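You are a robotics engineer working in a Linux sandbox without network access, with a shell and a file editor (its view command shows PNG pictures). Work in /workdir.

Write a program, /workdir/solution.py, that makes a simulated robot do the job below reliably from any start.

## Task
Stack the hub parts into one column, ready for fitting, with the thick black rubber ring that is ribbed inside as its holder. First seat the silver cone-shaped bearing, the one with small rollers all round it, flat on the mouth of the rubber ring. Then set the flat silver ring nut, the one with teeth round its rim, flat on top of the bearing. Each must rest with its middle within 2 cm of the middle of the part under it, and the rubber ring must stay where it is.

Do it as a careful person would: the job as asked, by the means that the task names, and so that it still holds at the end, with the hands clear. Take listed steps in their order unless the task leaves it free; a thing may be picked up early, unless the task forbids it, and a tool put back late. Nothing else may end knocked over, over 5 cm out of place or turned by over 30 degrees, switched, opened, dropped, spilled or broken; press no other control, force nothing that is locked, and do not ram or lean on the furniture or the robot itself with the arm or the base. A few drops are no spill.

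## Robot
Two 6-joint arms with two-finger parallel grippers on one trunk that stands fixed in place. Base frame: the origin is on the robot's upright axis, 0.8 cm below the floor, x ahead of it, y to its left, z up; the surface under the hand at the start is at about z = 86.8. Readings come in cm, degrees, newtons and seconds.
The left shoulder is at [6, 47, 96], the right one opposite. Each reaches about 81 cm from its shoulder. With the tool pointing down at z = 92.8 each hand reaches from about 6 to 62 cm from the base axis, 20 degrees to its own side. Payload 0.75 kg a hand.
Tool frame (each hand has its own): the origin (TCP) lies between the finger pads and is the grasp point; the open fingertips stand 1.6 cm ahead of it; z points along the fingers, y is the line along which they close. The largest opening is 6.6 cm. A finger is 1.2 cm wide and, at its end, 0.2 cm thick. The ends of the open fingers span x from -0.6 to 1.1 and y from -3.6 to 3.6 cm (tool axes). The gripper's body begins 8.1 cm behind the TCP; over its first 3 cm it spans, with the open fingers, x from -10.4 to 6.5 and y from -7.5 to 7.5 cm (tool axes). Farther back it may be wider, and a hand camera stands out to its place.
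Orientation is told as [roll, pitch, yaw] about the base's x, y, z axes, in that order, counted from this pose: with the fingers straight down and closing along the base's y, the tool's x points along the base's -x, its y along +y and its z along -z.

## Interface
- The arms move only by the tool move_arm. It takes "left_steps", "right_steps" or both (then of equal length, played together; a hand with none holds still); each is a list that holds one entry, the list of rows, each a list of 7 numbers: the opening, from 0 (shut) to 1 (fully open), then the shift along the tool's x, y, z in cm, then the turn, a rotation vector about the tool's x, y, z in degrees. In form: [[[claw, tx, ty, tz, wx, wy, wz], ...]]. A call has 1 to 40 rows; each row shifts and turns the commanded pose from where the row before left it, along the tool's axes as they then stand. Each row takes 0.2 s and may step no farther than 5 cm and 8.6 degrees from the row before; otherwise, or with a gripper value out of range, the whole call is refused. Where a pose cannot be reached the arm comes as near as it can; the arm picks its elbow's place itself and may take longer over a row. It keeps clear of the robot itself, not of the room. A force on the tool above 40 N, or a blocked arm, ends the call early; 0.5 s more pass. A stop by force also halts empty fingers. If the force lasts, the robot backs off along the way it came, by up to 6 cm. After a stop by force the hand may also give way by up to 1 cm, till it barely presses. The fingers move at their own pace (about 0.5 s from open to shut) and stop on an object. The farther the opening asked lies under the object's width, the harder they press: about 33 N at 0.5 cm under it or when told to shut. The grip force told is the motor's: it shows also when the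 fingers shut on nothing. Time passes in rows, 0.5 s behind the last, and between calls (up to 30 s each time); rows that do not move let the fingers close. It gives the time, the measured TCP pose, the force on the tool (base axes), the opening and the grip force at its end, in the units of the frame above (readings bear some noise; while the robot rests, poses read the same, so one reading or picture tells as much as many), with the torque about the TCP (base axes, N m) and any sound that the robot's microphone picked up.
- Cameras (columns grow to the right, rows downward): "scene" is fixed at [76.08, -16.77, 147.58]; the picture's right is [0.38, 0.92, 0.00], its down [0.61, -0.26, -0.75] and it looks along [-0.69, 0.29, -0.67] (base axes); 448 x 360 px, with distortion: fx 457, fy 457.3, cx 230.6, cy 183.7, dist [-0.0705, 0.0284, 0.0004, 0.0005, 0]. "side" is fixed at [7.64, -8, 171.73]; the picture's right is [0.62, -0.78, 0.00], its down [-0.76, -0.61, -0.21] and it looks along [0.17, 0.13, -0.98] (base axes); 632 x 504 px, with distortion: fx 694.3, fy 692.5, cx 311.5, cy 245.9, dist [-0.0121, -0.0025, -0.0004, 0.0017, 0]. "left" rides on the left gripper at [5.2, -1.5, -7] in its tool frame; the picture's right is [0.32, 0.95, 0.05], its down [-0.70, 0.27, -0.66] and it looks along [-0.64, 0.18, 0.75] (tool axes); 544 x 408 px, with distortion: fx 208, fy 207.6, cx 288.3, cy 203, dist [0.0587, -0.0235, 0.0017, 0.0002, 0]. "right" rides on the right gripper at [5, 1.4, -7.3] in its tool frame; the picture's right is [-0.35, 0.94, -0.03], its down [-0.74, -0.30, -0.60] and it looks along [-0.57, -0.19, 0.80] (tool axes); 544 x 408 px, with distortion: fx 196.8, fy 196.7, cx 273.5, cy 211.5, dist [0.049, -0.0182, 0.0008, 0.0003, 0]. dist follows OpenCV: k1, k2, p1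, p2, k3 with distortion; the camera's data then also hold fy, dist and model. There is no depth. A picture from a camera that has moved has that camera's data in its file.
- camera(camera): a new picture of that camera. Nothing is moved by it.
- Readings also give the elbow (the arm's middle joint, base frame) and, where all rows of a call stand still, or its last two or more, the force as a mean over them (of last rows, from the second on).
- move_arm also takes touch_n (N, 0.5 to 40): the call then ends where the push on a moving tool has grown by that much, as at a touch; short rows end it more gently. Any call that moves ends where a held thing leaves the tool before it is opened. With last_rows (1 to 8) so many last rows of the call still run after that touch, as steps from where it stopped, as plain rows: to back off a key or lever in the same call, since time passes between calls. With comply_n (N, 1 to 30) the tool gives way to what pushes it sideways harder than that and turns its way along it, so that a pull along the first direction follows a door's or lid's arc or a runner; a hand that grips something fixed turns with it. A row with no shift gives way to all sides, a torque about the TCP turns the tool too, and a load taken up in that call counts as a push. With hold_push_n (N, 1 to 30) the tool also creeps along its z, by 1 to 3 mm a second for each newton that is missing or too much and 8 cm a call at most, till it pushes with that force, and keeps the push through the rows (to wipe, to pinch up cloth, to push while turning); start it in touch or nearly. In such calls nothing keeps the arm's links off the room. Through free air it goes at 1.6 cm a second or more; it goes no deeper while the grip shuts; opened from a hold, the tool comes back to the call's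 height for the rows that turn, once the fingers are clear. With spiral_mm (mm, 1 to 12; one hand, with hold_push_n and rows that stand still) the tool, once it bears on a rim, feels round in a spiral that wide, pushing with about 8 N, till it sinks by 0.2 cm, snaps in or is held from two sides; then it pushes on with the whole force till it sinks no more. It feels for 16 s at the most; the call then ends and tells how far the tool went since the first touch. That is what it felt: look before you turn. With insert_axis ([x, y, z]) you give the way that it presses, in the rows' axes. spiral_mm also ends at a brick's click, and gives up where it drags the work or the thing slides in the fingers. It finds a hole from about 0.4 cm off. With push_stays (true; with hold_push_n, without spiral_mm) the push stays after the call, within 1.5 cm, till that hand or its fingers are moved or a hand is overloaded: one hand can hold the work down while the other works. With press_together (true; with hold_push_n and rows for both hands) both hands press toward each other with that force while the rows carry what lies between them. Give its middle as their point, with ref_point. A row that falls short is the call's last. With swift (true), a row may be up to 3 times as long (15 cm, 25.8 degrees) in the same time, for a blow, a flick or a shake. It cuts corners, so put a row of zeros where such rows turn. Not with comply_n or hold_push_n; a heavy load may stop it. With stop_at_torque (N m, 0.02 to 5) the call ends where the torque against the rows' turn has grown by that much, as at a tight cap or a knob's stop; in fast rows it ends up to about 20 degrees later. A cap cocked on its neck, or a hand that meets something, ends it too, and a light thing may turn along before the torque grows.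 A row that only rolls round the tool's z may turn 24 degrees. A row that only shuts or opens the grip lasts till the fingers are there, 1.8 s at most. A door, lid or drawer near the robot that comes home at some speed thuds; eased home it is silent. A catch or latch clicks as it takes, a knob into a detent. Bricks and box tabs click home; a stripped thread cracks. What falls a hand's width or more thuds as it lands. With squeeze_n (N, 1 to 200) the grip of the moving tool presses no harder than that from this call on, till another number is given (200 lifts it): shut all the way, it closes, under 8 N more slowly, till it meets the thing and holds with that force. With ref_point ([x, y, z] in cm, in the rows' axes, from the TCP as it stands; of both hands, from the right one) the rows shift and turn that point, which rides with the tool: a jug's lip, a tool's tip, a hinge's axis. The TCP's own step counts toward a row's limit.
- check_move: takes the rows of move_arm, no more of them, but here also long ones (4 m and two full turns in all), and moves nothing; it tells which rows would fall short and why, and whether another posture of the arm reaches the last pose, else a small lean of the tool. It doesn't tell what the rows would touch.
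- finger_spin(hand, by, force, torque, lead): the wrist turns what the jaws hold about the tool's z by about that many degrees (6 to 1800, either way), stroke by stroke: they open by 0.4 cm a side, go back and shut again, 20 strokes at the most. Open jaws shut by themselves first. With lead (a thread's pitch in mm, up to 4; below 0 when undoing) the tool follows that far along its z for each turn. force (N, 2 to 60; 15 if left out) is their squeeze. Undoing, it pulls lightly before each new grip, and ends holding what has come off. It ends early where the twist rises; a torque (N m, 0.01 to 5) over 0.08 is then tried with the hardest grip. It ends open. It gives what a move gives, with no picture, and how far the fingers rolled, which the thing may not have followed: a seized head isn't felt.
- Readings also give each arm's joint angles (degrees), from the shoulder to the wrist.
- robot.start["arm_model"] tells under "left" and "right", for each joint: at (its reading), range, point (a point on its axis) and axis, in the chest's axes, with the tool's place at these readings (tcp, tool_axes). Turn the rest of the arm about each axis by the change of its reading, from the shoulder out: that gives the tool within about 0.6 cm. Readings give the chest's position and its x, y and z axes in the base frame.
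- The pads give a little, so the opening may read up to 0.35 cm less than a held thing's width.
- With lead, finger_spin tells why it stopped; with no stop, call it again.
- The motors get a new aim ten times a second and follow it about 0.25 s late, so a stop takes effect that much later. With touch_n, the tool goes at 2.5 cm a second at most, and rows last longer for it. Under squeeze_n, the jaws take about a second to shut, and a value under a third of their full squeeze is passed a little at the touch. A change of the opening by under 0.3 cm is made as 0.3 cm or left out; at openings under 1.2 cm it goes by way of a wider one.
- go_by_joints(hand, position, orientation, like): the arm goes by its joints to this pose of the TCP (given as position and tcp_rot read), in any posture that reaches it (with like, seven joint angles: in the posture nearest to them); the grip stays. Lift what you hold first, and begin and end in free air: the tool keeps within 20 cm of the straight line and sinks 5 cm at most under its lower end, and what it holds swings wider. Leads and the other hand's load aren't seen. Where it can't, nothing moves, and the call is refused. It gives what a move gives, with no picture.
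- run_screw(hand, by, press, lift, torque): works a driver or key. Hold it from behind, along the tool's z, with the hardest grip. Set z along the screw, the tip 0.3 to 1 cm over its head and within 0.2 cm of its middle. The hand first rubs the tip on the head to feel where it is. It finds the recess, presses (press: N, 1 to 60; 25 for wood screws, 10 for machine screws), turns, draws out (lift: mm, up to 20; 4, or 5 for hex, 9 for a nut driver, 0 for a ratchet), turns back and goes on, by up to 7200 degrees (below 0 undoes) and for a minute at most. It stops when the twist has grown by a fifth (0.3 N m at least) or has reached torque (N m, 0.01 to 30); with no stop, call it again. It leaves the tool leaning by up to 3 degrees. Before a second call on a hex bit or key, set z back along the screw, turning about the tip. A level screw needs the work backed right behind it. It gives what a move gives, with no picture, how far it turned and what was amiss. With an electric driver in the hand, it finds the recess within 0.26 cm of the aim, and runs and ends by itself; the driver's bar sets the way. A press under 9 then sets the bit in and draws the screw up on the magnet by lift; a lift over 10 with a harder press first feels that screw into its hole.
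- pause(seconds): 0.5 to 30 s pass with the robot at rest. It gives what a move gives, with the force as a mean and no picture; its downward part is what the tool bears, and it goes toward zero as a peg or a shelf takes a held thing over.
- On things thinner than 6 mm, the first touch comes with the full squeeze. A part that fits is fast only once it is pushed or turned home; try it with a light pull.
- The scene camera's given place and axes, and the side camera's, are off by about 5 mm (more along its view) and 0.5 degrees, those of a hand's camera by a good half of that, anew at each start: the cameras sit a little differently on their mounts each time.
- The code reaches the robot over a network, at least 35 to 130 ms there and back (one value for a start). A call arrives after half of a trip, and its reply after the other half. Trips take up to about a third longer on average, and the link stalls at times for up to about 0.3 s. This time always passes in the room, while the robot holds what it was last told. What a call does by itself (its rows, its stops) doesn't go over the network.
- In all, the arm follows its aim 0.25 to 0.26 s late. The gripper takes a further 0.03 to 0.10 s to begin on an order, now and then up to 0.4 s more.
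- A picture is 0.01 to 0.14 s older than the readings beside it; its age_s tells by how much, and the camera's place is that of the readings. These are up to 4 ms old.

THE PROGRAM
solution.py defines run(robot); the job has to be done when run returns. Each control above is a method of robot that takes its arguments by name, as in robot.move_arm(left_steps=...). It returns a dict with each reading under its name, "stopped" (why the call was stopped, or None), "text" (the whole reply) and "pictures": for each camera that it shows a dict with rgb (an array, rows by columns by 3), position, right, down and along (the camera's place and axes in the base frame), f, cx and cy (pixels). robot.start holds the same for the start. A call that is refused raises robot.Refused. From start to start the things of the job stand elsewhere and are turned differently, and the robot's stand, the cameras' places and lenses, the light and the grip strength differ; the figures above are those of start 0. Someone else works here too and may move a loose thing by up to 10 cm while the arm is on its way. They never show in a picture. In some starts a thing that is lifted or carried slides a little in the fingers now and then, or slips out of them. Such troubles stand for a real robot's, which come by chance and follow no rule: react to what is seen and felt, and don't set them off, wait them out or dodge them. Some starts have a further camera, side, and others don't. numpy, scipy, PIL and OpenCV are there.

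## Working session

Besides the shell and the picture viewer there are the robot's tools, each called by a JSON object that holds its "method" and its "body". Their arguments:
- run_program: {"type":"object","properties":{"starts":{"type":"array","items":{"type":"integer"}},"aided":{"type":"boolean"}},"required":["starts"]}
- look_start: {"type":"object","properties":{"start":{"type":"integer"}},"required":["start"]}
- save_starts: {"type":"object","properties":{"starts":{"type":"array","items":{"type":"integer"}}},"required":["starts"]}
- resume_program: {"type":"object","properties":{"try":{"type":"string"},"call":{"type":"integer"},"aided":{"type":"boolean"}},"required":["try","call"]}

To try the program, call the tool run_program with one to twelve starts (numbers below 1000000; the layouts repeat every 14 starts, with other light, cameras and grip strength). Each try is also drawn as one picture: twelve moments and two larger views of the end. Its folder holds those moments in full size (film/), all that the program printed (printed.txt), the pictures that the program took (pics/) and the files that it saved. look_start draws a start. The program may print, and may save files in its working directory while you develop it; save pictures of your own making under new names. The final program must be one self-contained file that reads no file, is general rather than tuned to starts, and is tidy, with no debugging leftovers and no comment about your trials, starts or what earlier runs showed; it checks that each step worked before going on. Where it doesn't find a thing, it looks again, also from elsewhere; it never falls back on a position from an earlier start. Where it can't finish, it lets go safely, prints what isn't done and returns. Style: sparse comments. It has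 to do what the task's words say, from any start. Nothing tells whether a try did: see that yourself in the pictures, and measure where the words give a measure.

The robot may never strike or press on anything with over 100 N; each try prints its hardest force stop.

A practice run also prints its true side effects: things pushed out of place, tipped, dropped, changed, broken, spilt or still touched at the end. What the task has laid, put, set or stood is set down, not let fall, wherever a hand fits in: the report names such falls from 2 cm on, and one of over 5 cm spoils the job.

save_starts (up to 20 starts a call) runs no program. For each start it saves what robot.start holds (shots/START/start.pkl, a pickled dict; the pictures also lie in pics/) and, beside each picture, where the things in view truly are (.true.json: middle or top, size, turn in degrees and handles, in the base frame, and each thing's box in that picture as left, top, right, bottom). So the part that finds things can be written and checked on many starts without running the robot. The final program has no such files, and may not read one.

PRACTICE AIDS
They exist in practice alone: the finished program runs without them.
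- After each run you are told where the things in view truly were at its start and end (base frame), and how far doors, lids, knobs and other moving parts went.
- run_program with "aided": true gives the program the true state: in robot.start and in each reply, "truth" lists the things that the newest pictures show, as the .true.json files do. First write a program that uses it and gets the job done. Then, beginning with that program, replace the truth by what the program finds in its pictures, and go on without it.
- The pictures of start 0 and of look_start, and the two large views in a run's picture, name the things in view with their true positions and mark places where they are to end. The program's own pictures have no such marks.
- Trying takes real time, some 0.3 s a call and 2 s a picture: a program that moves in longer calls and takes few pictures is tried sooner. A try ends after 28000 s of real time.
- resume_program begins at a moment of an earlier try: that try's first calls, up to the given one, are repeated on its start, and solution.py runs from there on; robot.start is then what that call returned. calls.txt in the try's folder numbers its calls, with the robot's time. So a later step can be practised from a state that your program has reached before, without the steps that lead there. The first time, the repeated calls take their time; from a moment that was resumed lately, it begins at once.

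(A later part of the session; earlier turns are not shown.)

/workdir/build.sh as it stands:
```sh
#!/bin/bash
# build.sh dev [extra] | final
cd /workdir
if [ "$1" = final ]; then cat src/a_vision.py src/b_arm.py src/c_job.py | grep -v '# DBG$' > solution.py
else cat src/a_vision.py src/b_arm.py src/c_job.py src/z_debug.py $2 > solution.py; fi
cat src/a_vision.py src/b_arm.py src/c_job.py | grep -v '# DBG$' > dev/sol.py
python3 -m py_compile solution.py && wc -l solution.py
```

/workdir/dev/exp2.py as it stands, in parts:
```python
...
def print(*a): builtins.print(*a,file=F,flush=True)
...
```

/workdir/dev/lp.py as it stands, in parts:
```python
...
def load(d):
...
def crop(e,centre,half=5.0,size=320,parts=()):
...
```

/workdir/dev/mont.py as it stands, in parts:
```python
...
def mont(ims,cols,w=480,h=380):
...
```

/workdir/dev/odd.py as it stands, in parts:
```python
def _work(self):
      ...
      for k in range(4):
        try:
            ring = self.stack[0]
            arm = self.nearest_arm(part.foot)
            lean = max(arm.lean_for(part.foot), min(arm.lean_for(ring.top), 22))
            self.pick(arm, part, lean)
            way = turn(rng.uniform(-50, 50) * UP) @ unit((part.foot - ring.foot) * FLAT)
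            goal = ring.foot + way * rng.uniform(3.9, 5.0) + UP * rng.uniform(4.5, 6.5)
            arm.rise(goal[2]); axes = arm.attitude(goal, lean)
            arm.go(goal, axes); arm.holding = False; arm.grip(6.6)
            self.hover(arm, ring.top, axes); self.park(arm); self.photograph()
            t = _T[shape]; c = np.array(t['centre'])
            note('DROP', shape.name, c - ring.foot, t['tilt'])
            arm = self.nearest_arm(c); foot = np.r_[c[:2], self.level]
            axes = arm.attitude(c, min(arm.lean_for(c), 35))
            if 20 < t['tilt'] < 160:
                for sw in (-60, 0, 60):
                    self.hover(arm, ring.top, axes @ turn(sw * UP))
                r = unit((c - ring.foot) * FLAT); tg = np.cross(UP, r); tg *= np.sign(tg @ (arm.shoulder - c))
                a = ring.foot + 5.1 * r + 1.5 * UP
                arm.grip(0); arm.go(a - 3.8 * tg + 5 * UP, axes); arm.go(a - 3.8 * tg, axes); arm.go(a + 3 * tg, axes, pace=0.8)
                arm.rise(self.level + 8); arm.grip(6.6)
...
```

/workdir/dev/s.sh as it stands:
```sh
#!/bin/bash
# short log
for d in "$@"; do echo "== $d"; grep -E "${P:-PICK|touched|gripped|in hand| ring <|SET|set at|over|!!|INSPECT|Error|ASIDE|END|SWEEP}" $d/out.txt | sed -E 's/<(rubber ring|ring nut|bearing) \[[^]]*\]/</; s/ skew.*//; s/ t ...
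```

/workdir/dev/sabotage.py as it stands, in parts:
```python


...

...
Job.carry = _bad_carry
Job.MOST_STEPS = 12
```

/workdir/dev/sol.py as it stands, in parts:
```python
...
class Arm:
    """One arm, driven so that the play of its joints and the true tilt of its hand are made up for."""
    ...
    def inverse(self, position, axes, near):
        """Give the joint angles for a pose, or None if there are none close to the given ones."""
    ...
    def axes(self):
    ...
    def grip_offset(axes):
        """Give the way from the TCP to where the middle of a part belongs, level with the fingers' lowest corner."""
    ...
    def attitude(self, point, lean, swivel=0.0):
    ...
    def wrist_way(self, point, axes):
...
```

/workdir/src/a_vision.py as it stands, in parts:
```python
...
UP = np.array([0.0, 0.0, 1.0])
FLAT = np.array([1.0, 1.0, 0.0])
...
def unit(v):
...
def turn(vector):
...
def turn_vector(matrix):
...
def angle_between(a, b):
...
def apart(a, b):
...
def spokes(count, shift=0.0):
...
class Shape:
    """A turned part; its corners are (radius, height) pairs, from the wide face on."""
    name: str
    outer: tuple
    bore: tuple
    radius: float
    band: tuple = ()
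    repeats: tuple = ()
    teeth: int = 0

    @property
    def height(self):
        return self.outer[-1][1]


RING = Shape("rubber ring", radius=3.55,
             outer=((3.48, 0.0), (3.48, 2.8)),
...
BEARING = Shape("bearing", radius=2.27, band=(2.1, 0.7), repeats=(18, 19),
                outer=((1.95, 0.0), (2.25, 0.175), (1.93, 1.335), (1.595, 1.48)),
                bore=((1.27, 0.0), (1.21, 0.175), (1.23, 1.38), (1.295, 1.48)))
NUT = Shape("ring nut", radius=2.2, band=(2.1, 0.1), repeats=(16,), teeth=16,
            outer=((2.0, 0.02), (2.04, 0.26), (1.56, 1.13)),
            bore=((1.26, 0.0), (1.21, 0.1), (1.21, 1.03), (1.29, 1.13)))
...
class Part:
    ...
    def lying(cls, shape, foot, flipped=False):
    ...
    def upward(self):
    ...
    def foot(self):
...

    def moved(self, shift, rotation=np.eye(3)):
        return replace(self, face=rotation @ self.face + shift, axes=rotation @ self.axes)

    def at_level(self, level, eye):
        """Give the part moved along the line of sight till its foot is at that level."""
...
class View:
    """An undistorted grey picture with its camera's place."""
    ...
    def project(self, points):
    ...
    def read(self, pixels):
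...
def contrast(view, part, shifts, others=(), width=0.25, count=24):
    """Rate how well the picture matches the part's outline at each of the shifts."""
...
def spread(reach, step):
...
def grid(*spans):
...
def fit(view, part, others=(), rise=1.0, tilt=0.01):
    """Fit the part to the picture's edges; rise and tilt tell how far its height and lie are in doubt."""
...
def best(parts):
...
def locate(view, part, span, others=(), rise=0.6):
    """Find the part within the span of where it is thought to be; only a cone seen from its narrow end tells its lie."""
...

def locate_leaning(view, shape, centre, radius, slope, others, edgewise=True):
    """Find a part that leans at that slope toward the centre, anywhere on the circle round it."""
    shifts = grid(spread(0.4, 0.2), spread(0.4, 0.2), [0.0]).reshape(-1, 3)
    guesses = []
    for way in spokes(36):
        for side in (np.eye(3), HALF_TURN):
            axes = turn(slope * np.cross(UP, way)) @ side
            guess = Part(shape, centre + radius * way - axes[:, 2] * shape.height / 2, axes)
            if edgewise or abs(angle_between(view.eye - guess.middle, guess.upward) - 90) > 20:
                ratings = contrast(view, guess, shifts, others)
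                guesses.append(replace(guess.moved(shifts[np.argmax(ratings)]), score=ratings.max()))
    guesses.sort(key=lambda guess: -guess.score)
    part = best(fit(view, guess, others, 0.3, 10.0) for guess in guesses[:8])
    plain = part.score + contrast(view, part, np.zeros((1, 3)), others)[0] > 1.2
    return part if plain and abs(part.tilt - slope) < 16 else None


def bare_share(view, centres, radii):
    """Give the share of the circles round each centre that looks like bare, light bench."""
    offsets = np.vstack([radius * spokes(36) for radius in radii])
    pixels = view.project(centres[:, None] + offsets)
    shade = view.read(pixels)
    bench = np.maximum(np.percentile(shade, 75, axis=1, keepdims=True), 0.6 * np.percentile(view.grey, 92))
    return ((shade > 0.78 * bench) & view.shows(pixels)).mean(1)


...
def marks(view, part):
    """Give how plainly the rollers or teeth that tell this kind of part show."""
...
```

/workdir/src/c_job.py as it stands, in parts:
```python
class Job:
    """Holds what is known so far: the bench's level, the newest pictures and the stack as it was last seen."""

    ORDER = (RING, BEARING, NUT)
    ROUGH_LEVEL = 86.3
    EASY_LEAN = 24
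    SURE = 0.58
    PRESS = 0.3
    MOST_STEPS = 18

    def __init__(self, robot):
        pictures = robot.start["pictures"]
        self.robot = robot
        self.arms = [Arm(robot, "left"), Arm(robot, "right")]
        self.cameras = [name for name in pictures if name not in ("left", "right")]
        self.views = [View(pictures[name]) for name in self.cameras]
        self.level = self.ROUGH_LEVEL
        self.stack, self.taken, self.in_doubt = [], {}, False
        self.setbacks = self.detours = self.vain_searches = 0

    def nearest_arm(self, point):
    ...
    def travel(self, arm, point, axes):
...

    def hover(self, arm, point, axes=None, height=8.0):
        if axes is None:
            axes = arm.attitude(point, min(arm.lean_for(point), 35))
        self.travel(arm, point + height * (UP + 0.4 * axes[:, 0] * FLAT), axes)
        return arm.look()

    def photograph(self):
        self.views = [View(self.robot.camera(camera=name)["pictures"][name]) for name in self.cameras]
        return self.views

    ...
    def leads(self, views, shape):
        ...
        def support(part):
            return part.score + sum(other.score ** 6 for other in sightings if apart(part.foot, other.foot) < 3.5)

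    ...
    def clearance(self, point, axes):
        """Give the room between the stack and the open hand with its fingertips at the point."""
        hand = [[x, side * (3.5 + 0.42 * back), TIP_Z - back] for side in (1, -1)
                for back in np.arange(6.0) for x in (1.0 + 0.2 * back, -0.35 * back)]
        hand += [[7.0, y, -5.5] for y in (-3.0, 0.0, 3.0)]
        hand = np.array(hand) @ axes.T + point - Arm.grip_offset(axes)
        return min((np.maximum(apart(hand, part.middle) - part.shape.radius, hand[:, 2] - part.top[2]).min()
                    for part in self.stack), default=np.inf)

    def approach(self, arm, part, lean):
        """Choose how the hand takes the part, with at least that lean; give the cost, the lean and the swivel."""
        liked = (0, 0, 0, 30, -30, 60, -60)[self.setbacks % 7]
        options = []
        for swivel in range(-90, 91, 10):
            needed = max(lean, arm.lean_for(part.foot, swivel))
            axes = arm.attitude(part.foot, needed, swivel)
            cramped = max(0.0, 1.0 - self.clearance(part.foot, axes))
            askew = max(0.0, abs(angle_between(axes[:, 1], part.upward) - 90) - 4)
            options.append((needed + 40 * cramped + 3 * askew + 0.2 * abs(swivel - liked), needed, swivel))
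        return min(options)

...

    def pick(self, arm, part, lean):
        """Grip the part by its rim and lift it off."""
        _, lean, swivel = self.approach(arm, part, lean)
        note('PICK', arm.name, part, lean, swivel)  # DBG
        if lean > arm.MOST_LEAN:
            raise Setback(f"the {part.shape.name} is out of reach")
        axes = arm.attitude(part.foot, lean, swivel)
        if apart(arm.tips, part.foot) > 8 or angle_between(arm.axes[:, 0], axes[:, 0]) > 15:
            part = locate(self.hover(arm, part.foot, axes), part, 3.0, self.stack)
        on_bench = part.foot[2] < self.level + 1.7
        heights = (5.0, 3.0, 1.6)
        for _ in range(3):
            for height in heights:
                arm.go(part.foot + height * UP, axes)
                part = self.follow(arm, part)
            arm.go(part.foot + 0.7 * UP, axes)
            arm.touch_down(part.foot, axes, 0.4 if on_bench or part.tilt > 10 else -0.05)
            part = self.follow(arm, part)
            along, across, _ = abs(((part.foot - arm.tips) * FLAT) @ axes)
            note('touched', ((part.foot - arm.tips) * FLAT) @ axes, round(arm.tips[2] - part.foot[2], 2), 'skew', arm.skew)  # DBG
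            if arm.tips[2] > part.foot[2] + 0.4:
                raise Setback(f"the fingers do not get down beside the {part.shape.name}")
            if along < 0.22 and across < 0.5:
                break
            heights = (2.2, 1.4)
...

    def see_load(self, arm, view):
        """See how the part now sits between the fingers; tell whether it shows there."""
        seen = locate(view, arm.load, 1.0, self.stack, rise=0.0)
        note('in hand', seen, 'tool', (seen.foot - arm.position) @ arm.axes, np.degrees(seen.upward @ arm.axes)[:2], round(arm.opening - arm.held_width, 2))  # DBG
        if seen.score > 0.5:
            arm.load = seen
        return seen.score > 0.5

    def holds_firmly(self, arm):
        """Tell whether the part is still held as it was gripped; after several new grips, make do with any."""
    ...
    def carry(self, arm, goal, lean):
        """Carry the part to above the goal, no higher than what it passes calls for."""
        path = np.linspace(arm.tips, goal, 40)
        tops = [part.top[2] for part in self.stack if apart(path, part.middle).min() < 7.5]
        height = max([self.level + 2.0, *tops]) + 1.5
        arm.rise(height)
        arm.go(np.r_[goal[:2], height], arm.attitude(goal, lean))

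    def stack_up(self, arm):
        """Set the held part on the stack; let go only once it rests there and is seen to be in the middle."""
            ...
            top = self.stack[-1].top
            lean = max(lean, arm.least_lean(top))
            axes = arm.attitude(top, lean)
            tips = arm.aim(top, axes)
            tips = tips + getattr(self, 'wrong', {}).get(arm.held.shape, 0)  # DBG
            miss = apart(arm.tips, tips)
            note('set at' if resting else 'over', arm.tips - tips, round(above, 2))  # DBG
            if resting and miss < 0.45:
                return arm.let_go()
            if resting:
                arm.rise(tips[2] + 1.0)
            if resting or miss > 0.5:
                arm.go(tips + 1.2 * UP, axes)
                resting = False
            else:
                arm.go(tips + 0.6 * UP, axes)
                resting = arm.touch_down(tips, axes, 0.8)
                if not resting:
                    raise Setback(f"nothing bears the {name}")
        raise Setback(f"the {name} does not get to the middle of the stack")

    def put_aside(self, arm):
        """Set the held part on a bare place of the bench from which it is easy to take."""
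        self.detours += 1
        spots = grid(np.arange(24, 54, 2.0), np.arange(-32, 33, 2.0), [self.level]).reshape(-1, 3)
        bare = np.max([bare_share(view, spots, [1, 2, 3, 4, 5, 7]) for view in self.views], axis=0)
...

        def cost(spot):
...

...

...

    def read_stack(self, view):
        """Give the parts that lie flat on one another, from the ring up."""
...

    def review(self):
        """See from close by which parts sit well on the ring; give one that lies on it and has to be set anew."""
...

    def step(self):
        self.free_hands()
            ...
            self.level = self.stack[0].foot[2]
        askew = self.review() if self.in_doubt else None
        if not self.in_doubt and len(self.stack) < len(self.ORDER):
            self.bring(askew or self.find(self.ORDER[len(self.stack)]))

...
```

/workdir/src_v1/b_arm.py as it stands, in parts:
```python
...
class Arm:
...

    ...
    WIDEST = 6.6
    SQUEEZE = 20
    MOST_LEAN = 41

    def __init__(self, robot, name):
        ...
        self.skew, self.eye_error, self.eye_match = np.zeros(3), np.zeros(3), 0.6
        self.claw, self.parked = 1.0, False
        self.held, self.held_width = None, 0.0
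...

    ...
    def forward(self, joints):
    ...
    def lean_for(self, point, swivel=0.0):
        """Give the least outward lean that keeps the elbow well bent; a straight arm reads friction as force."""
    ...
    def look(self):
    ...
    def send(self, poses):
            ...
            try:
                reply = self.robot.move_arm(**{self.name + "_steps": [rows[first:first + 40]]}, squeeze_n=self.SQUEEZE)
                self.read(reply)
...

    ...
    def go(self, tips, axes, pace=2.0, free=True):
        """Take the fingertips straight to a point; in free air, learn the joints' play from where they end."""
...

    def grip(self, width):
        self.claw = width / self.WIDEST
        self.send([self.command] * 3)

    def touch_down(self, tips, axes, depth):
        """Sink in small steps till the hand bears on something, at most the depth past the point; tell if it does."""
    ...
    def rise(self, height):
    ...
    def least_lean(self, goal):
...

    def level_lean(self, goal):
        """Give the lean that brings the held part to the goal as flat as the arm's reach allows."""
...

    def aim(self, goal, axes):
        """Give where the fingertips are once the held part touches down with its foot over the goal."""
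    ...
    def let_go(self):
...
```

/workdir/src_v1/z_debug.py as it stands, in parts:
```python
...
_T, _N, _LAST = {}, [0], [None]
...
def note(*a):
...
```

```bash
cd /workdir && for s in 16 31 33 34 35 36; do P='DROP|SWEEP|PROPPED <|END|PICK|ASIDE' N=200 W=110 dev/s.sh runs/018_start$s ; done; cat > dev/v1.py <<'EOF'
import sys
sys.path.insert(0,'/workdir/dev')
from lp import *
ims=[]
for a in sys.argv[1:]:
    d,n0=a.split(':'); seen=[]
    for e in load(d):
        if e['tags'][:2]==['hover','review'] and e['n']>=int(n0):
            key=np.r_[e['arm']=='left',e['truth']['ring nut']['centre'],e['truth']['bearing']['centre']]
            if any(abs(key-k).max()<.5 for k in seen): continue
            seen.append(key)
            ims.append((crop(e,e['stack'][0][1]+3*UP,6.5,256),f"{d[-7:]} {e['n']} {e['arm']}"))
print(len(ims))
cv2.imwrite('/workdir/dev/p.png',mont(ims[:36],6,256,256))
EOF
python3 dev/v1.py runs/018_start{16:140,31:140,33:0,34:0,35:0,36:140}
```

```text
== runs/018_start16
8 PICK left < sc 0.00 d [-0.21 -0.08 0.05] t0> 5 0
35 DROP bearing 2.2 r 2.2 h 3.5 0
40 PICK left < sc 0.00 d [-0.29 -0.31 -0.35] t0> 8 0
76 PICK right < sc 0.00 d [-0.31 0.65 0.39] t0> 17 0
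102 DROP ring nut 2.1 r 10.8 h 0.5 180
114 PICK right < sc 0.00 d [-0.24 0.58 0.41] t180> 19 0
143 DROP ring nut 1.5 r 2.1 h 4.3 137
388 END 2 ([0.1, 0.1, 2.1], 1) ([2.2, -3.5, -1.5], 100)
== runs/018_start31
8 PICK left < sc 0.00 d [-0.45 -0.8 0.28] t0> 3 0
35 DROP bearing 2.3 r 2.0 h 3.5 0
41 PICK left < sc 0.00 d [-0.66 -0.93 0.26] t0> 6 0
83 PICK right < sc 0.00 d [-0.42 -0.11 0.13] t0> 23 0
108 DROP ring nut 3.7 r 8.6 h 4.4 1
120 PICK right < sc 0.00 d [1.22 -2.57 -3.59] t1> 14 0
148 DROP ring nut 2.0 r 2.3 h 4.2 141
156 SWEEP < tilt [44.1 -17.2] sc 0.76 d [1.74 0.47 -2.11] t141>
385 SWEEP < tilt [14.2 -43.1] sc 0.72 d [-0.46 0.12 0.33] t128>
395 END 2 ([0.0, -0.1, 2.1], 1) ([1.7, -4.6, -2.0], 128)
== runs/018_start33
7 PICK left < sc 0.00 d [-0.49 -0.27 0.12] t0> 0 0
33 DROP bearing 3.6 r 6.1 h 2.0 110
50 PICK left < sc 0.00 d [-0.52 -0.06 0.18] t180> 0 -30
207 PICK right < sc 0.00 d [-0.24 -0.76 0.33] t0> 14 -30
238 DROP ring nut 1.7 r 4.8 h 2.1 55
453 END 1 ([0.0, 0.1, 1.8], 167) ([0.0, -4.9, -1.1], 55)
== runs/018_start34
7 PICK left < sc 0.00 d [-0.06 0.46 0.01] t0> 0 0
34 DROP bearing 2.5 r 11.0 h 0.8 180
47 PICK left < sc 0.00 d [-0.06 0.29 0.1 ] t180> 0 0
93 PICK left < sc 0.00 d [-0.12 0.21 0.03] t0> 9 0
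120 DROP ring nut 3.1 r 12.6 h 0.6 180
132 PICK left < sc 0.00 d [-0.04 0.06 -0.37] t180> 15 0
156 DROP ring nut 1.6 r 4.2 h 2.0 104
164 SWEEP < tilt [-13.9 53.4] sc 0.90 d [0.19 0.18 -0.2 ] t104>
214 END 3 ([0.1, -0.1, 1.9], 169) ([-3.8, 3.6, -1.6], 125)
== runs/018_start35
12 PICK left < sc 0.00 d [-0.18 0.19 0.28] t0> 2 0
40 DROP bearing 3.5 r 9.5 h 0.7 180
58 PICK left < sc 0.00 d [-0.2 0.3 0.26] t180> 2 0
232 PICK right < sc 0.00 d [-0.48 -0.08 0.21] t0> 18 60
262 DROP ring nut 2.2 r 4.4 h 2.1 62
270 SWEEP < tilt [7.8 -51.1] sc 0.66 d [-0.34 -0.2 0.23] t62>
396 END 1 ([0.1, 0.0, 1.8], 165) ([-4.3, -4.1, -2.7], 180)
== runs/018_start36
13 PICK left < sc 0.00 d [-0.17 0.25 0.2 ] t0> 0 0
40 DROP bearing 2.4 r 3.0 h 3.5 0
46 PICK left < sc 0.00 d [0.02 0.33 -0.01] t0> 0 0
86 PICK right < sc 0.00 d [-0.36 -0.11 0.32] t0> 0 0
106 ASIDE [34. -2. 86.01] 1.0 0.5761993012660978
133 PICK left < sc 0.00 d [-0.26 -0.17 0.4 ] t0> 10 0
173 PICK left < sc 0.00 d [-0.08 0.31 0.12] t0> 0 0
201 DROP ring nut 2.8 r 5.8 h 0.5 180
213 PICK left < sc 0.00 d [-0.29 0.48 0.64] t180> 0 -30
464 END 2 ([0.1, -0.1, 2.1], 1) ([0.4, -0.1, 1.3], 179)
26
```

View /workdir/dev/p.png

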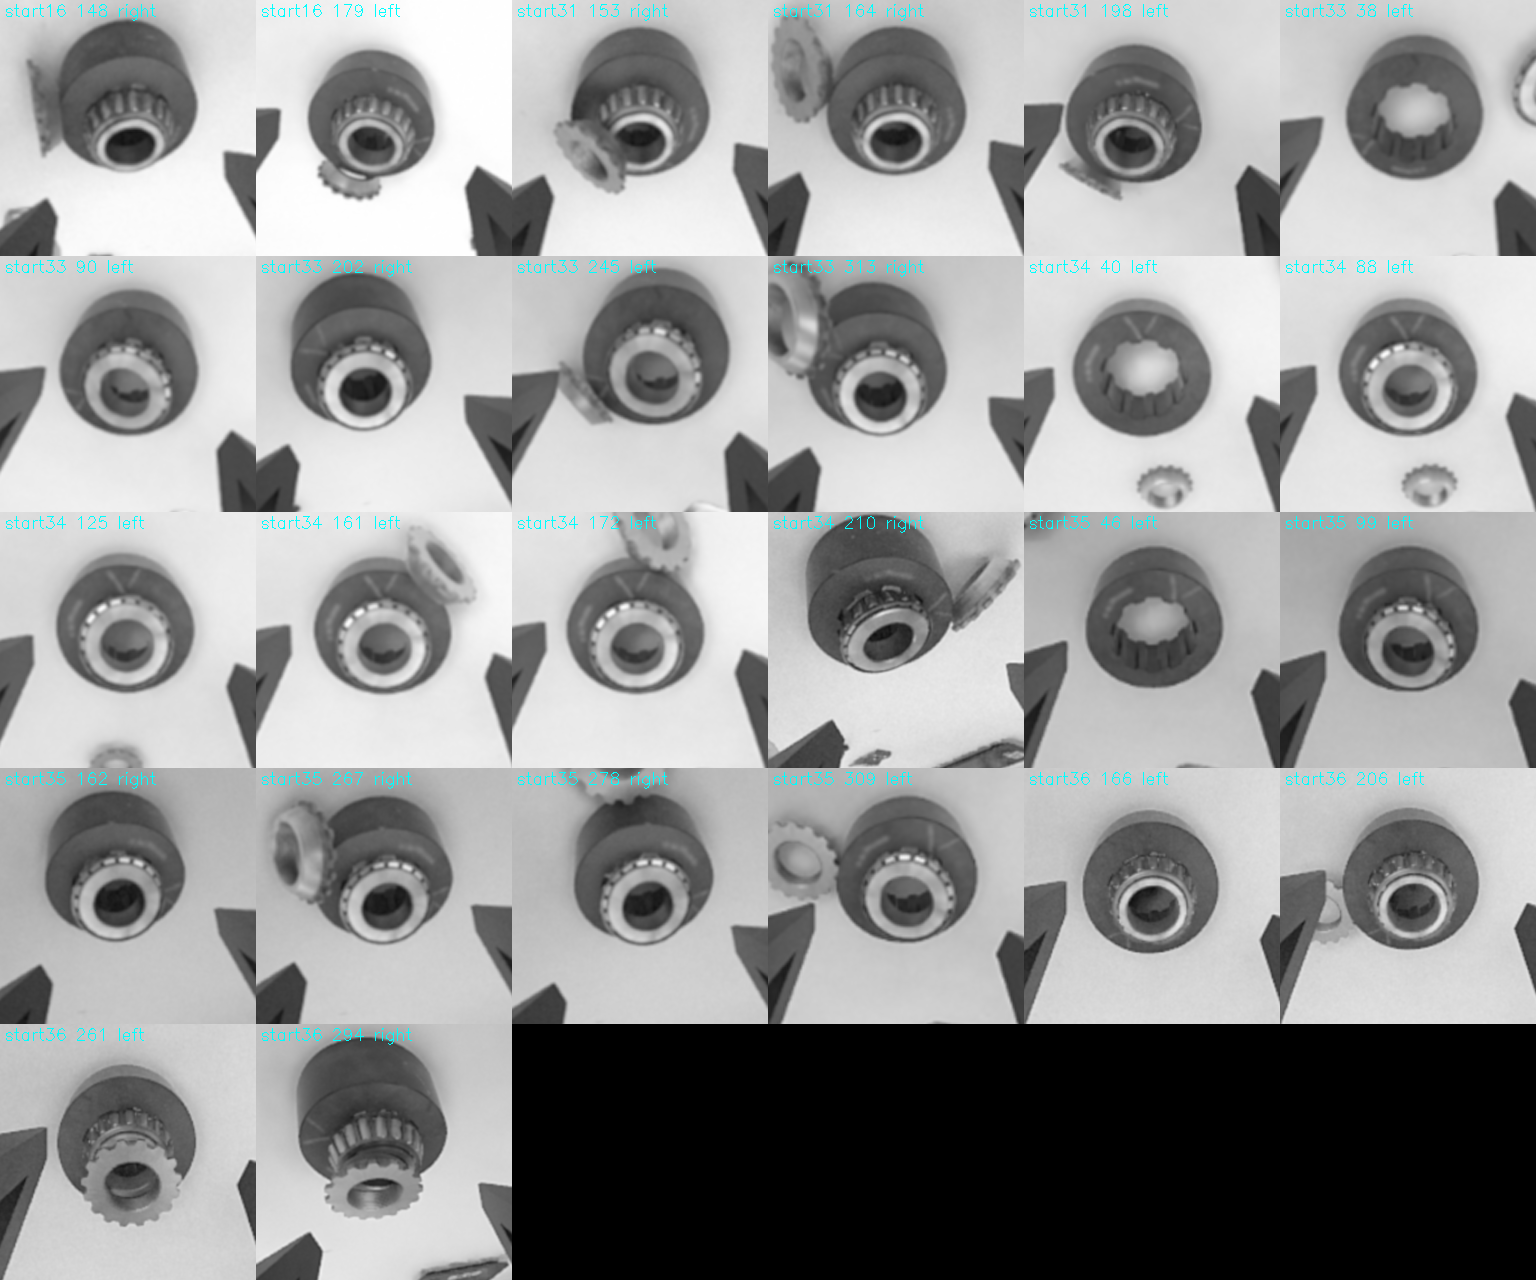

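```bash
cd /workdir && cat > dev/geo.py <<'EOF'
import sys,pickle
sys.path.insert(0,'/workdir/dev')
from lp import *
np.set_printoptions(precision=1,suppress=True,linewidth=200)
class R: pass
r=R(); r.start=pickle.load(open('shots/0/start.pkl','rb'))
a=Arm(r,'left'); print(a.length,a.hand_length,a.shoulder,a.limits)
for lean in (0,-20,-36,-44):
    out=[]
    for d in (24,28,32,36,40,44):
        p=a.shoulder*FLAT+d*unit(np.array([1,-.6,0]))+87.5*UP
        ax=a.attitude(p,lean); q=a.joints
        for s in np.linspace(0,1,12):
            q=a.inverse(a.position+(p-a.grip_offset(ax)-a.position)*s, turn(s*turn_vector(ax@a.axes.T))@a.axes, q) if q is not None else None
        out.append(f"{d}:{np.linalg.norm(a.wrist_way(p,ax))/a.length:.2f} q5={q[4] if q is not None else np.nan:.0f}")
    print(lean,out)
ims=[]
for k in range(14):
    s=pickle.load(open(f'shots/{k}/start.pkl','rb')); v=View(s['pictures']['scene'])
    im=np.dstack([np.clip(v.grey,0,255).astype(np.uint8)]*3).copy()
    for y in (47,-47):
        for d in (28,36):
            pts=np.array([6,y,86.5])+d*spokes(90); cv2.polylines(im,[v.project(pts).astype(np.int32)],True,(0,255,0))
    for x in (20,30): cv2.polylines(im,[v.project(np.array([[x,-50,86.5],[x,60,86.5]])).astype(np.int32)],False,(0,0,255))
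    ims.append((im,str(k)))
cv2.imwrite('dev/p.png',mont(ims[:12],4,380,305))
EOF
python3 dev/geo.py
```

```text
60.578179728957565 19.972228218203394 [ 6. 47. 96.] [[-175. -104.    2. -175. -105. -175.]
 [ 175.   70.  178.  175.  126.  175.]]
0 ['24:0.46 q5=55', '28:0.52 q5=55', '32:0.58 q5=57', '36:0.64 q5=59', '40:0.70 q5=62', '44:0.77 q5=66']
-20 ['24:0.56 q5=74', '28:0.62 q5=76', '32:0.68 q5=79', '36:0.75 q5=83', '40:0.81 q5=88', '44:0.87 q5=94']
-36 ['24:0.63 q5=88', '28:0.69 q5=92', '32:0.76 q5=96', '36:0.82 q5=101', '40:0.88 q5=108', '44:0.95 q5=117']
-44 ['24:0.66 q5=95', '28:0.72 q5=99', '32:0.79 q5=104', '36:0.85 q5=110', '40:0.92 q5=118', '44:0.98 q5=130']
```

View /workdir/dev/p.png

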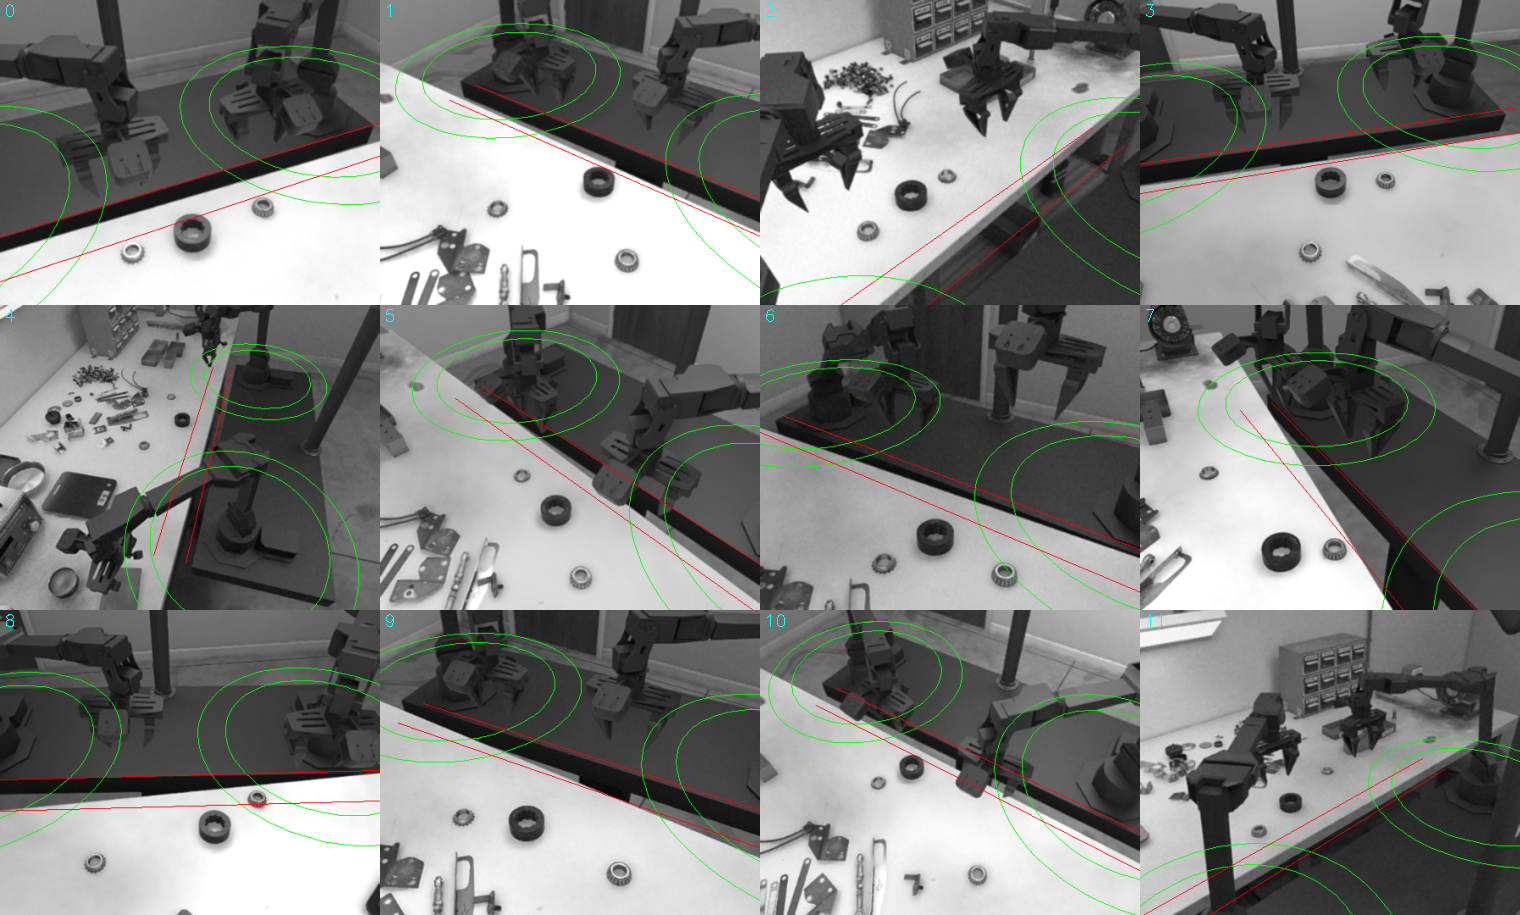

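```bash
cd /workdir && python3 - <<'EOF'
def sub(s,a,b):
    assert s.count(a)==1,(s.count(a),a)
    return s.replace(a,b)
def between(s,a,b,new):
    i=s.index(a); j=s.index(b,i); return s[:i]+new+s[j:]
s=open('src/a_vision.py').read()
s=between(s,'def locate_leaning','def bare_share','''def locate_leaning(view, shape, centre, poses, others, edgewise=True):
    """Find a part that leans toward the centre from any side, in one of the poses (tilt, distance, height)."""
    shifts = grid(spread(0.4, 0.2), spread(0.4, 0.2), [0.0]).reshape(-1, 3)
    guesses = []
    for way in spokes(36):
        for tilt, distance, height in poses:
            axes = turn((tilt if tilt < 90 else -tilt) * np.cross(UP, way))
            guess = Part(shape, centre + distance * way + height * UP - axes[:, 2] * shape.height / 2, axes)
            if edgewise or abs(angle_between(view.eye - guess.middle, guess.upward) - 90) > 20:
                ratings = contrast(view, guess, shifts, others)
                guesses.append(replace(guess.moved(shifts[np.argmax(ratings)]), score=ratings.max()))
    guesses.sort(key=lambda guess: -guess.score)
    part = best(fit(view, guess, others, 0.3, 10.0) for guess in guesses[:10])
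    plain = part.score + contrast(view, part, np.zeros((1, 3)), others)[0] > 1.2
    return part if plain and part.tilt > 20 else None


''')
s=sub(s,'''    def moved(self, shift''','''    @property
    def grasp(self):
        """Give where the fingertips go for the pads to meet the wide rim."""
        return np.r_[self.face[:2], self.foot[2] - 0.5 * (self.tilt > 20)]

    def moved(self, shift''')
open('src/a_vision.py','w').write(s)

s=open('src/b_arm.py').read()
s=sub(s,"    SQUEEZE = 20\n","    FIRM, LIGHT = 20, 4\n")
s=sub(s,"self.claw, self.parked = 1.0, False","self.claw, self.squeeze, self.parked = 1.0, self.FIRM, False")
s=sub(s,"squeeze_n=self.SQUEEZE","squeeze_n=self.squeeze")
s=sub(s,"        self.claw = width / self.WIDEST\n","        self.claw, self.squeeze = width / self.WIDEST, squeeze\n")
s=sub(s,"def grip(self, width):","def grip(self, width, squeeze=FIRM):")
s=between(s,'    def level_lean','    def aim','''    def lean_to_raise(self, way):
        """Give the lean at which that direction, turning with the hand, points up."""
        return np.degrees(np.arctan2(*-way @ self.axes[:, [0, 2]]))

    def level_lean(self, goal):
        """Give the lean that brings the held part to the goal as flat as the arm's reach allows."""
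        return np.clip(self.lean_to_raise(self.load.upward), self.least_lean(goal), self.MOST_LEAN)

''')
open('src/b_arm.py','w').write(s)

s=open('src/c_job.py').read()
s=sub(s,"    EASY_LEAN = 24\n","""    EASY_LEAN = 24
    TURNING_LEAN = 35
    # How a part can rest against the ring's wall, and the nut against the bearing: tilt, distance, height.
    ON_WALL = ((55, 4.7, 2.2), (70, 4.3, 2.25), (102, 4.2, 2.1), (124, 4.9, 1.8))
    ON_BEARING = ((33, 2.0, 1.7),)
""")
s=sub(s,"self.stack, self.taken, self.in_doubt = [], {}, False","self.stack, self.taken, self.in_doubt = [], set(), False")
s=sub(s,"        hand += [[7.0, y, -5.5] for y in (-3.0, 0.0, 3.0)]\n","        hand += [[x, y, z] for x, z in ((7.0, -5.5), (-10.4, -8.1)) for y in (-3.0, 0.0, 3.0)]\n")
s=between(s,"        for swivel in range(-90","            options.append",'''        for swivel in range(-120, 121, 10):
            needed = max(lean, arm.lean_for(part.grasp, swivel))
            axes = arm.attitude(part.grasp, needed, swivel)
            cramped = max(0.0, 1.0 - self.clearance(part.grasp, axes))
            askew = np.linalg.norm(part.upward[:2]) * angle_between(axes[:, 0] * FLAT, part.upward * FLAT)
''')
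i=s.index("    def pick"); j=s.index("    def see_load")
p=s[i:j].replace("part.foot","part.grasp").replace("on_bench = part.grasp[2] < self.level + 1.7","on_bench = part.foot[2] < self.level + 1.7 and part.tilt < 20").replace("0.4 if on_bench or part.tilt > 10 else","0.4 if on_bench else")
s=s[:i]+p+s[j:]
s=between(s,"    def put_aside","    def read_stack",'''    def free_spot(self, arm, lean, roll=0.0, run_up=0.0):
        """Choose a bare place of the bench that suits the hand's attitude and from which a part is easy to take."""
        spots = grid(np.arange(24, 54, 2.0), np.arange(-32, 33, 2.0), [self.level]).reshape(-1, 3)
        bare = np.max([bare_share(view, spots, [1, 2, 3, 4, 5, 7, 4 + run_up]) for view in self.views], axis=0)
        stacker = self.nearest_arm(self.stack[-1].top) if self.stack else arm

        def cost(spot):
            axes = arm.attitude(spot, lean) @ turn(roll * UP)
            ends = spot, spot + run_up * unit((spot - arm.shoulder) * FLAT)
            cramped = max(0.0, 3.0 - min(self.clearance(end, axes) for end in ends))
            cramped += sum(max(0.0, 11.0 - apart(end, part.middle)) for end in ends for part in self.stack)
            stretch = max(arm.lean_for(spot) - max(lean, 0), 0)
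            return 30 * cramped + 10 * stretch + stacker.lean_for(spot) + 0.3 * apart(spot, arm.tips)

        return min(spots[bare > bare.max() - 0.01], key=cost)

    def lay_over(self, arm, lean, roll):
        """Draw the held part's lower edge along the bench in a light grip, so that it swings onto its wide face."""
        spot = self.free_spot(arm, lean, roll, 6.0)
        outward = unit((spot - arm.shoulder) * FLAT)
        axes = arm.attitude(spot, lean) @ turn(roll * UP)
        note('LAYOVER', spot, lean, roll)  # DBG
        self.carry(arm, spot + 6 * outward, lean)
        arm.go(spot + 6 * outward + 5.0 * UP, axes)
        arm.go(spot + 6 * outward + 2.8 * UP, axes)
        self.robot.camera(camera='scene'); note('  before', arm.load, arm.joints)  # DBG
        arm.grip(0.0, arm.LIGHT)
        arm.go(spot + 1.0 * UP, axes, pace=0.4)
        self.robot.camera(camera='scene'); note('  dragged', arm.load)  # DBG
        arm.touch_down(spot + 1.0 * UP, axes, 0.7)
        self.robot.camera(camera='scene'); note('  lowered', arm.load)  # DBG
        arm.let_go()
        self.robot.camera(camera='scene'); note('  LAID', _T[BEARING]['tilt'], _T[NUT]['tilt'])  # DBG

    def put_aside(self, arm):
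        """Set the held part on the bench, the right way up if this grip allows it."""
        self.detours += 1
        righting = arm.lean_to_raise(arm.load.axes[:, 2])
        if abs(righting) < 153 and not -20 < righting < 55:
            return self.lay_over(arm, min(abs(righting), arm.MOST_LEAN), 170.0 * (righting < 0))
        spot = self.free_spot(arm, arm.level_lean(arm.shoulder))
        lean = arm.level_lean(spot)
        note('ASIDE', spot, lean)  # DBG
        axes = arm.attitude(spot, lean)
        self.carry(arm, spot, lean)
        arm.go(arm.aim(spot, axes) + 1.2 * UP, axes, pace=0.5)
        arm.touch_down(arm.aim(spot, axes), axes, 2.5)
        return arm.let_go()

    def bring(self, part):
        """Take the part to the stack, or first to a place and lie on the bench from which that goes better."""
        top = self.stack[-1].top
        leans = {arm: self.TURNING_LEAN if part.flipped else max(arm.lean_for(top) - 7, 0) for arm in self.arms}
        to_use = {arm: self.approach(arm, part, leans[arm])[0] + 2 * arm.parked for arm in self.arms}
        to_lift = {arm: self.approach(arm, part, 0)[0] for arm in self.arms}
        easy = self.TURNING_LEAN + 6 if part.flipped else self.EASY_LEAN + 5 * self.detours
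        direct = part.tilt < 10 and min(to_use.values()) <= max(easy, min(to_lift.values()) + 4)
        arm = min(self.arms, key=(to_use if direct else to_lift).get)
        self.pick(arm, part, leans[arm] if direct else 0)
        self.taken.add(part.shape)
        if direct and not part.flipped and self.holds_firmly(arm):
            self.stack_up(arm)
            self.in_doubt = True
        else:
            self.put_aside(arm)

    def seated(self, view, shape, below):
        """Give the part of this kind that the picture shows flat on top of the given ones, if there is one."""
        if shape not in self.taken:
            return None
        top = below[-1].top
        part = locate(view, Part.lying(shape, top), below[-1].shape.radius, below)
        note('  seat', part, part.foot - top, round(marks(view, part), 2))  # DBG
        plain = part.score > 0.5 and (shape is NUT or marks(view, part) > 0.1)
        if plain and abs(part.foot[2] - top[2]) < 0.5 and part.tilt < 10:
            return Part.lying(shape, part.at_level(top[2], view.eye).foot)
        return None

''')
s=between(s,"    def review","    def step",'''    def stray(self, view, seen):
        """Give the part that is due if the picture shows it off the ring's middle or leaning on the stack."""
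        ring, due = seen[0], self.ORDER[len(self.stack)]
        if len(seen) == 2 and apart(seen[1].foot, ring.top) > 1.3:
            return seen[1]
        if len(seen) > len(self.stack) or due not in self.taken:
            return None
        leaning = locate_leaning(view, due, ring.foot, self.ON_WALL, self.stack)
        if not leaning and due is NUT and (len(seen) == 1 or self.vain_searches):
            return locate_leaning(view, NUT, self.stack[1].foot, self.ON_BEARING, self.stack, edgewise=False)
        return leaning

    def review(self):
        """See from close by which parts sit well on the ring; give one that rests on it and has to be set anew."""
        arms = sorted(self.arms, key=lambda arm: (arm.lean_for(self.stack[0].top) > 30, arm.parked))
        arm, readings = arms[self.vain_searches % 2], []
        for height, swivel in ((5.0, 0), (7.0, 45), (7.0, -45)):
            view = self.hover(arm, self.stack[0].top, swivel=swivel, height=height)
            readings.append(self.read_stack(view))
            stray = self.stray(view, readings[-1])
            seen = readings[-1]; note('INSPECT', len(seen), seen[-1], seen[-1].foot - seen[-2].top if len(seen) > 1 else '', 'STRAY' if stray else '', stray or '')  # DBG
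            if stray or len(readings[-1]) > len(self.stack):
                break
        self.stack = self.stack[:self.ORDER.index(stray.shape)] if stray else max(readings, key=len)
        self.in_doubt = False
        return stray

''')
s=between(s,"    def hover","    def photograph",'''    def hover(self, arm, point, lean=0, swivel=0, height=8.0):
        axes = arm.attitude(point, max(lean, min(arm.lean_for(point, swivel), 35)), swivel)
        self.travel(arm, point + height * (UP + 0.4 * axes[:, 0] * FLAT), axes)
        return arm.look()

''')
s=sub(s,"self.hover(arm, part.grasp, axes)","self.hover(arm, part.grasp, lean, swivel)")
s=sub(s,'''        askew = self.review() if self.in_doubt else None
        if not self.in_doubt and len(self.stack) < len(self.ORDER):
            self.bring(askew or''','''        stray = self.review() if self.in_doubt else None
        if len(self.stack) < len(self.ORDER):
            self.bring(stray or''')
s=sub(s,'''                arm.let_go()

    def withdraw''','''                arm.let_go()
            if abs(arm.joints[5]) > 100:
                arm.rise(self.level + 9)
                arm.go(arm.tips, arm.forward(np.r_[arm.joints[:5], 0])[1])

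    def withdraw''')
open('src/c_job.py','w').write(s)
EOF
./build.sh dev; for s in 16 31 33 34 35; do grep -n "DROP" runs/018_start$s/out.txt | cut -c1-60; done; sed -n '30,42p' runs/018_start34/calls.txt | cut -c1-150; cat dev/resume_model.py
```

```text
1184 solution.py
40:35 DROP bearing 2.2 r 2.2 h 3.5 0
117:102 DROP ring nut 2.1 r 10.8 h 0.5 180
163:143 DROP ring nut 1.5 r 2.1 h 4.3 137
40:35 DROP bearing 2.3 r 2.0 h 3.5 0
125:108 DROP ring nut 3.7 r 8.6 h 4.4 1
171:148 DROP ring nut 2.0 r 2.3 h 4.2 141
43:33 DROP bearing 3.6 r 6.1 h 2.0 110
297:238 DROP ring nut 1.7 r 4.8 h 2.1 55
39:34 DROP bearing 2.5 r 11.0 h 0.8 180
138:120 DROP ring nut 3.1 r 12.6 h 0.6 180
180:156 DROP ring nut 1.6 r 4.2 h 2.0 104
49:40 DROP bearing 3.5 r 9.5 h 0.7 180
312:262 DROP ring nut 2.2 r 4.4 h 2.1 62
30 29.3 s camera
31 30.4 s move_arm
32 31.8 s move_arm
33 32.9 s move_arm
34 33.0 s camera
35 35.7 s move_arm
36 37.1 s move_arm
37 38.6 s move_arm
38 39.6 s move_arm
39 40.5 s move_arm
40 40.6 s camera
41 41.9 s move_arm
42 43.0 s move_arm


_MODEL = {'left': {'at': [35.81, 8.47, 0.0, 83.01, -0.09, 89.22, 35.71], 'range': [[-175.0, 175.0], [-104.0, 70.0], [0.0, 0.0], [2.0, 178.0], [-175.0, 175.0], [-105.0, 126.0], [-175.0, 175.0]], 'point': [[6.0, 47.0, -4.8], [6.0, 47.0, 0.0], [6.0, 47.0, 0.0], [14.36, 40.97, 28.8], [30.57, 29.27, 28.28], [38.68, 23.42, 28.03], [38.59, 23.51, 17.55]], 'axis': [[0.0, 0.0, -1.0], [0.585, 0.811, 0.0], [0.0, 0.0, 0.0], [0.585, 0.811, 0.0], [-0.8107, 0.5848, 0.0257], [0.5851, 0.811, 0.0015], [0.0089, -0.0082, 0.9999]], 'slides': [False, False, False, False, False, False, False], 'tcp': [38.51, 23.59, 8.05], 'tool_axes': [[-1.0, 0.0009, 0.0081], [0.0009, 1.0, 0.0082], [-0.0081, 0.0082, -0.9999]]}, 'right': {'at': [53.19, 23.47, 0.0, 61.28, -0.04, 96.18, 53.26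], 'range': [[-175.0, 175.0], [-104.0, 70.0], [0.0, 0.0], [2.0, 178.0], [-175.0, 175.0], [-105.0, 126.0], [-175.0, 175.0]], 'point': [[6.0, -47.0, -4.81], [6.0, -47.0, 0.0], [6.0, -47.0, 0.0], [16.43, -33.06, 25.15], [28.37, -17.11, 26.97], [34.33, -9.14, 27.89], [34.24, -9.28, 17.41]], 'axis': [[0.0, 0.0, 1.0], [-0.8006, 0.5992, 0.0], [0.0, 0.0, 0.0], [-0.8006, 0.5992, 0.0], [0.5967, 0.7973, 0.0914], [-0.8006, 0.5992, -0.0006], [-0.0093, -0.0134, -0.9999]], 'slides': [False, False, False, False, False, False, False], 'tcp': [34.16, -9.41, 7.92], 'tool_axes': [[-1.0, 0.0021, 0.0084], [0.002, 0.9999, -0.0135], [-0.0085, -0.0134, -0.9999]]}}
_run2 = run
def run(robot):
    if 'arm_model' not in robot.start:
        r = robot.pause(seconds=0.5)
        pics = {}
        for c in ('scene', 'side', 'left', 'right'):
            try: pics.update(robot.camera(camera=c)['pictures'])
            except robot.Refused: pass
        robot.start = {**r, 'arm_model': _MODEL, 'pictures': pics}
    _run2(robot)
```

```bash
cd /workdir && cat > dev/ed.py <<'EOF'
class Ed:
    def __init__(s,p): s.p=p; s.s=open(p).read()
    def sub(s,a,b):
        assert s.s.count(a)==1,(s.s.count(a),a)
        s.s=s.s.replace(a,b); open(s.p,'w').write(s.s)
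    def between(s,a,b,new):
        i=s.s.index(a); j=s.s.index(b,i); s.s=s.s[:i]+new+s.s[j:]; open(s.p,'w').write(s.s)
V,A,J=(Ed('/workdir/src/'+n+'.py') for n in ('a_vision','b_arm','c_job'))
EOF
PYTHONPATH=dev python3 - <<'EOF'
from ed import *
J.sub('''        height = max([self.level + 2.0, *tops]) + 1.5
        arm.rise(height)
        arm.go(np.r_[goal[:2], height], arm.attitude(goal, lean))
''','''        axes = arm.attitude(goal, lean)
        above = np.r_[goal[:2], max([self.level + 2.0, *tops]) + 1.5]
        above[2] = max(arm.aim(above, axes)[2], arm.aim(above, arm.axes)[2])
        arm.rise(above[2])
        arm.go(above, axes)
''')
J.sub('''        arm.go(spot + 6 * outward + 5.0 * UP, axes)
''','''        arm.rise(self.level + 5.0)
        arm.go(arm.tips, axes)
''')
EOF
sed -i 's/_DROPS = .*/_DROPS = {BEARING: 1, NUT: 1}/; s/MOST_STEPS = 12/MOST_STEPS = 10/' dev/sabotage.py; ./build.sh dev dev/sabotage.py
```

```text
1213 solution.py
```

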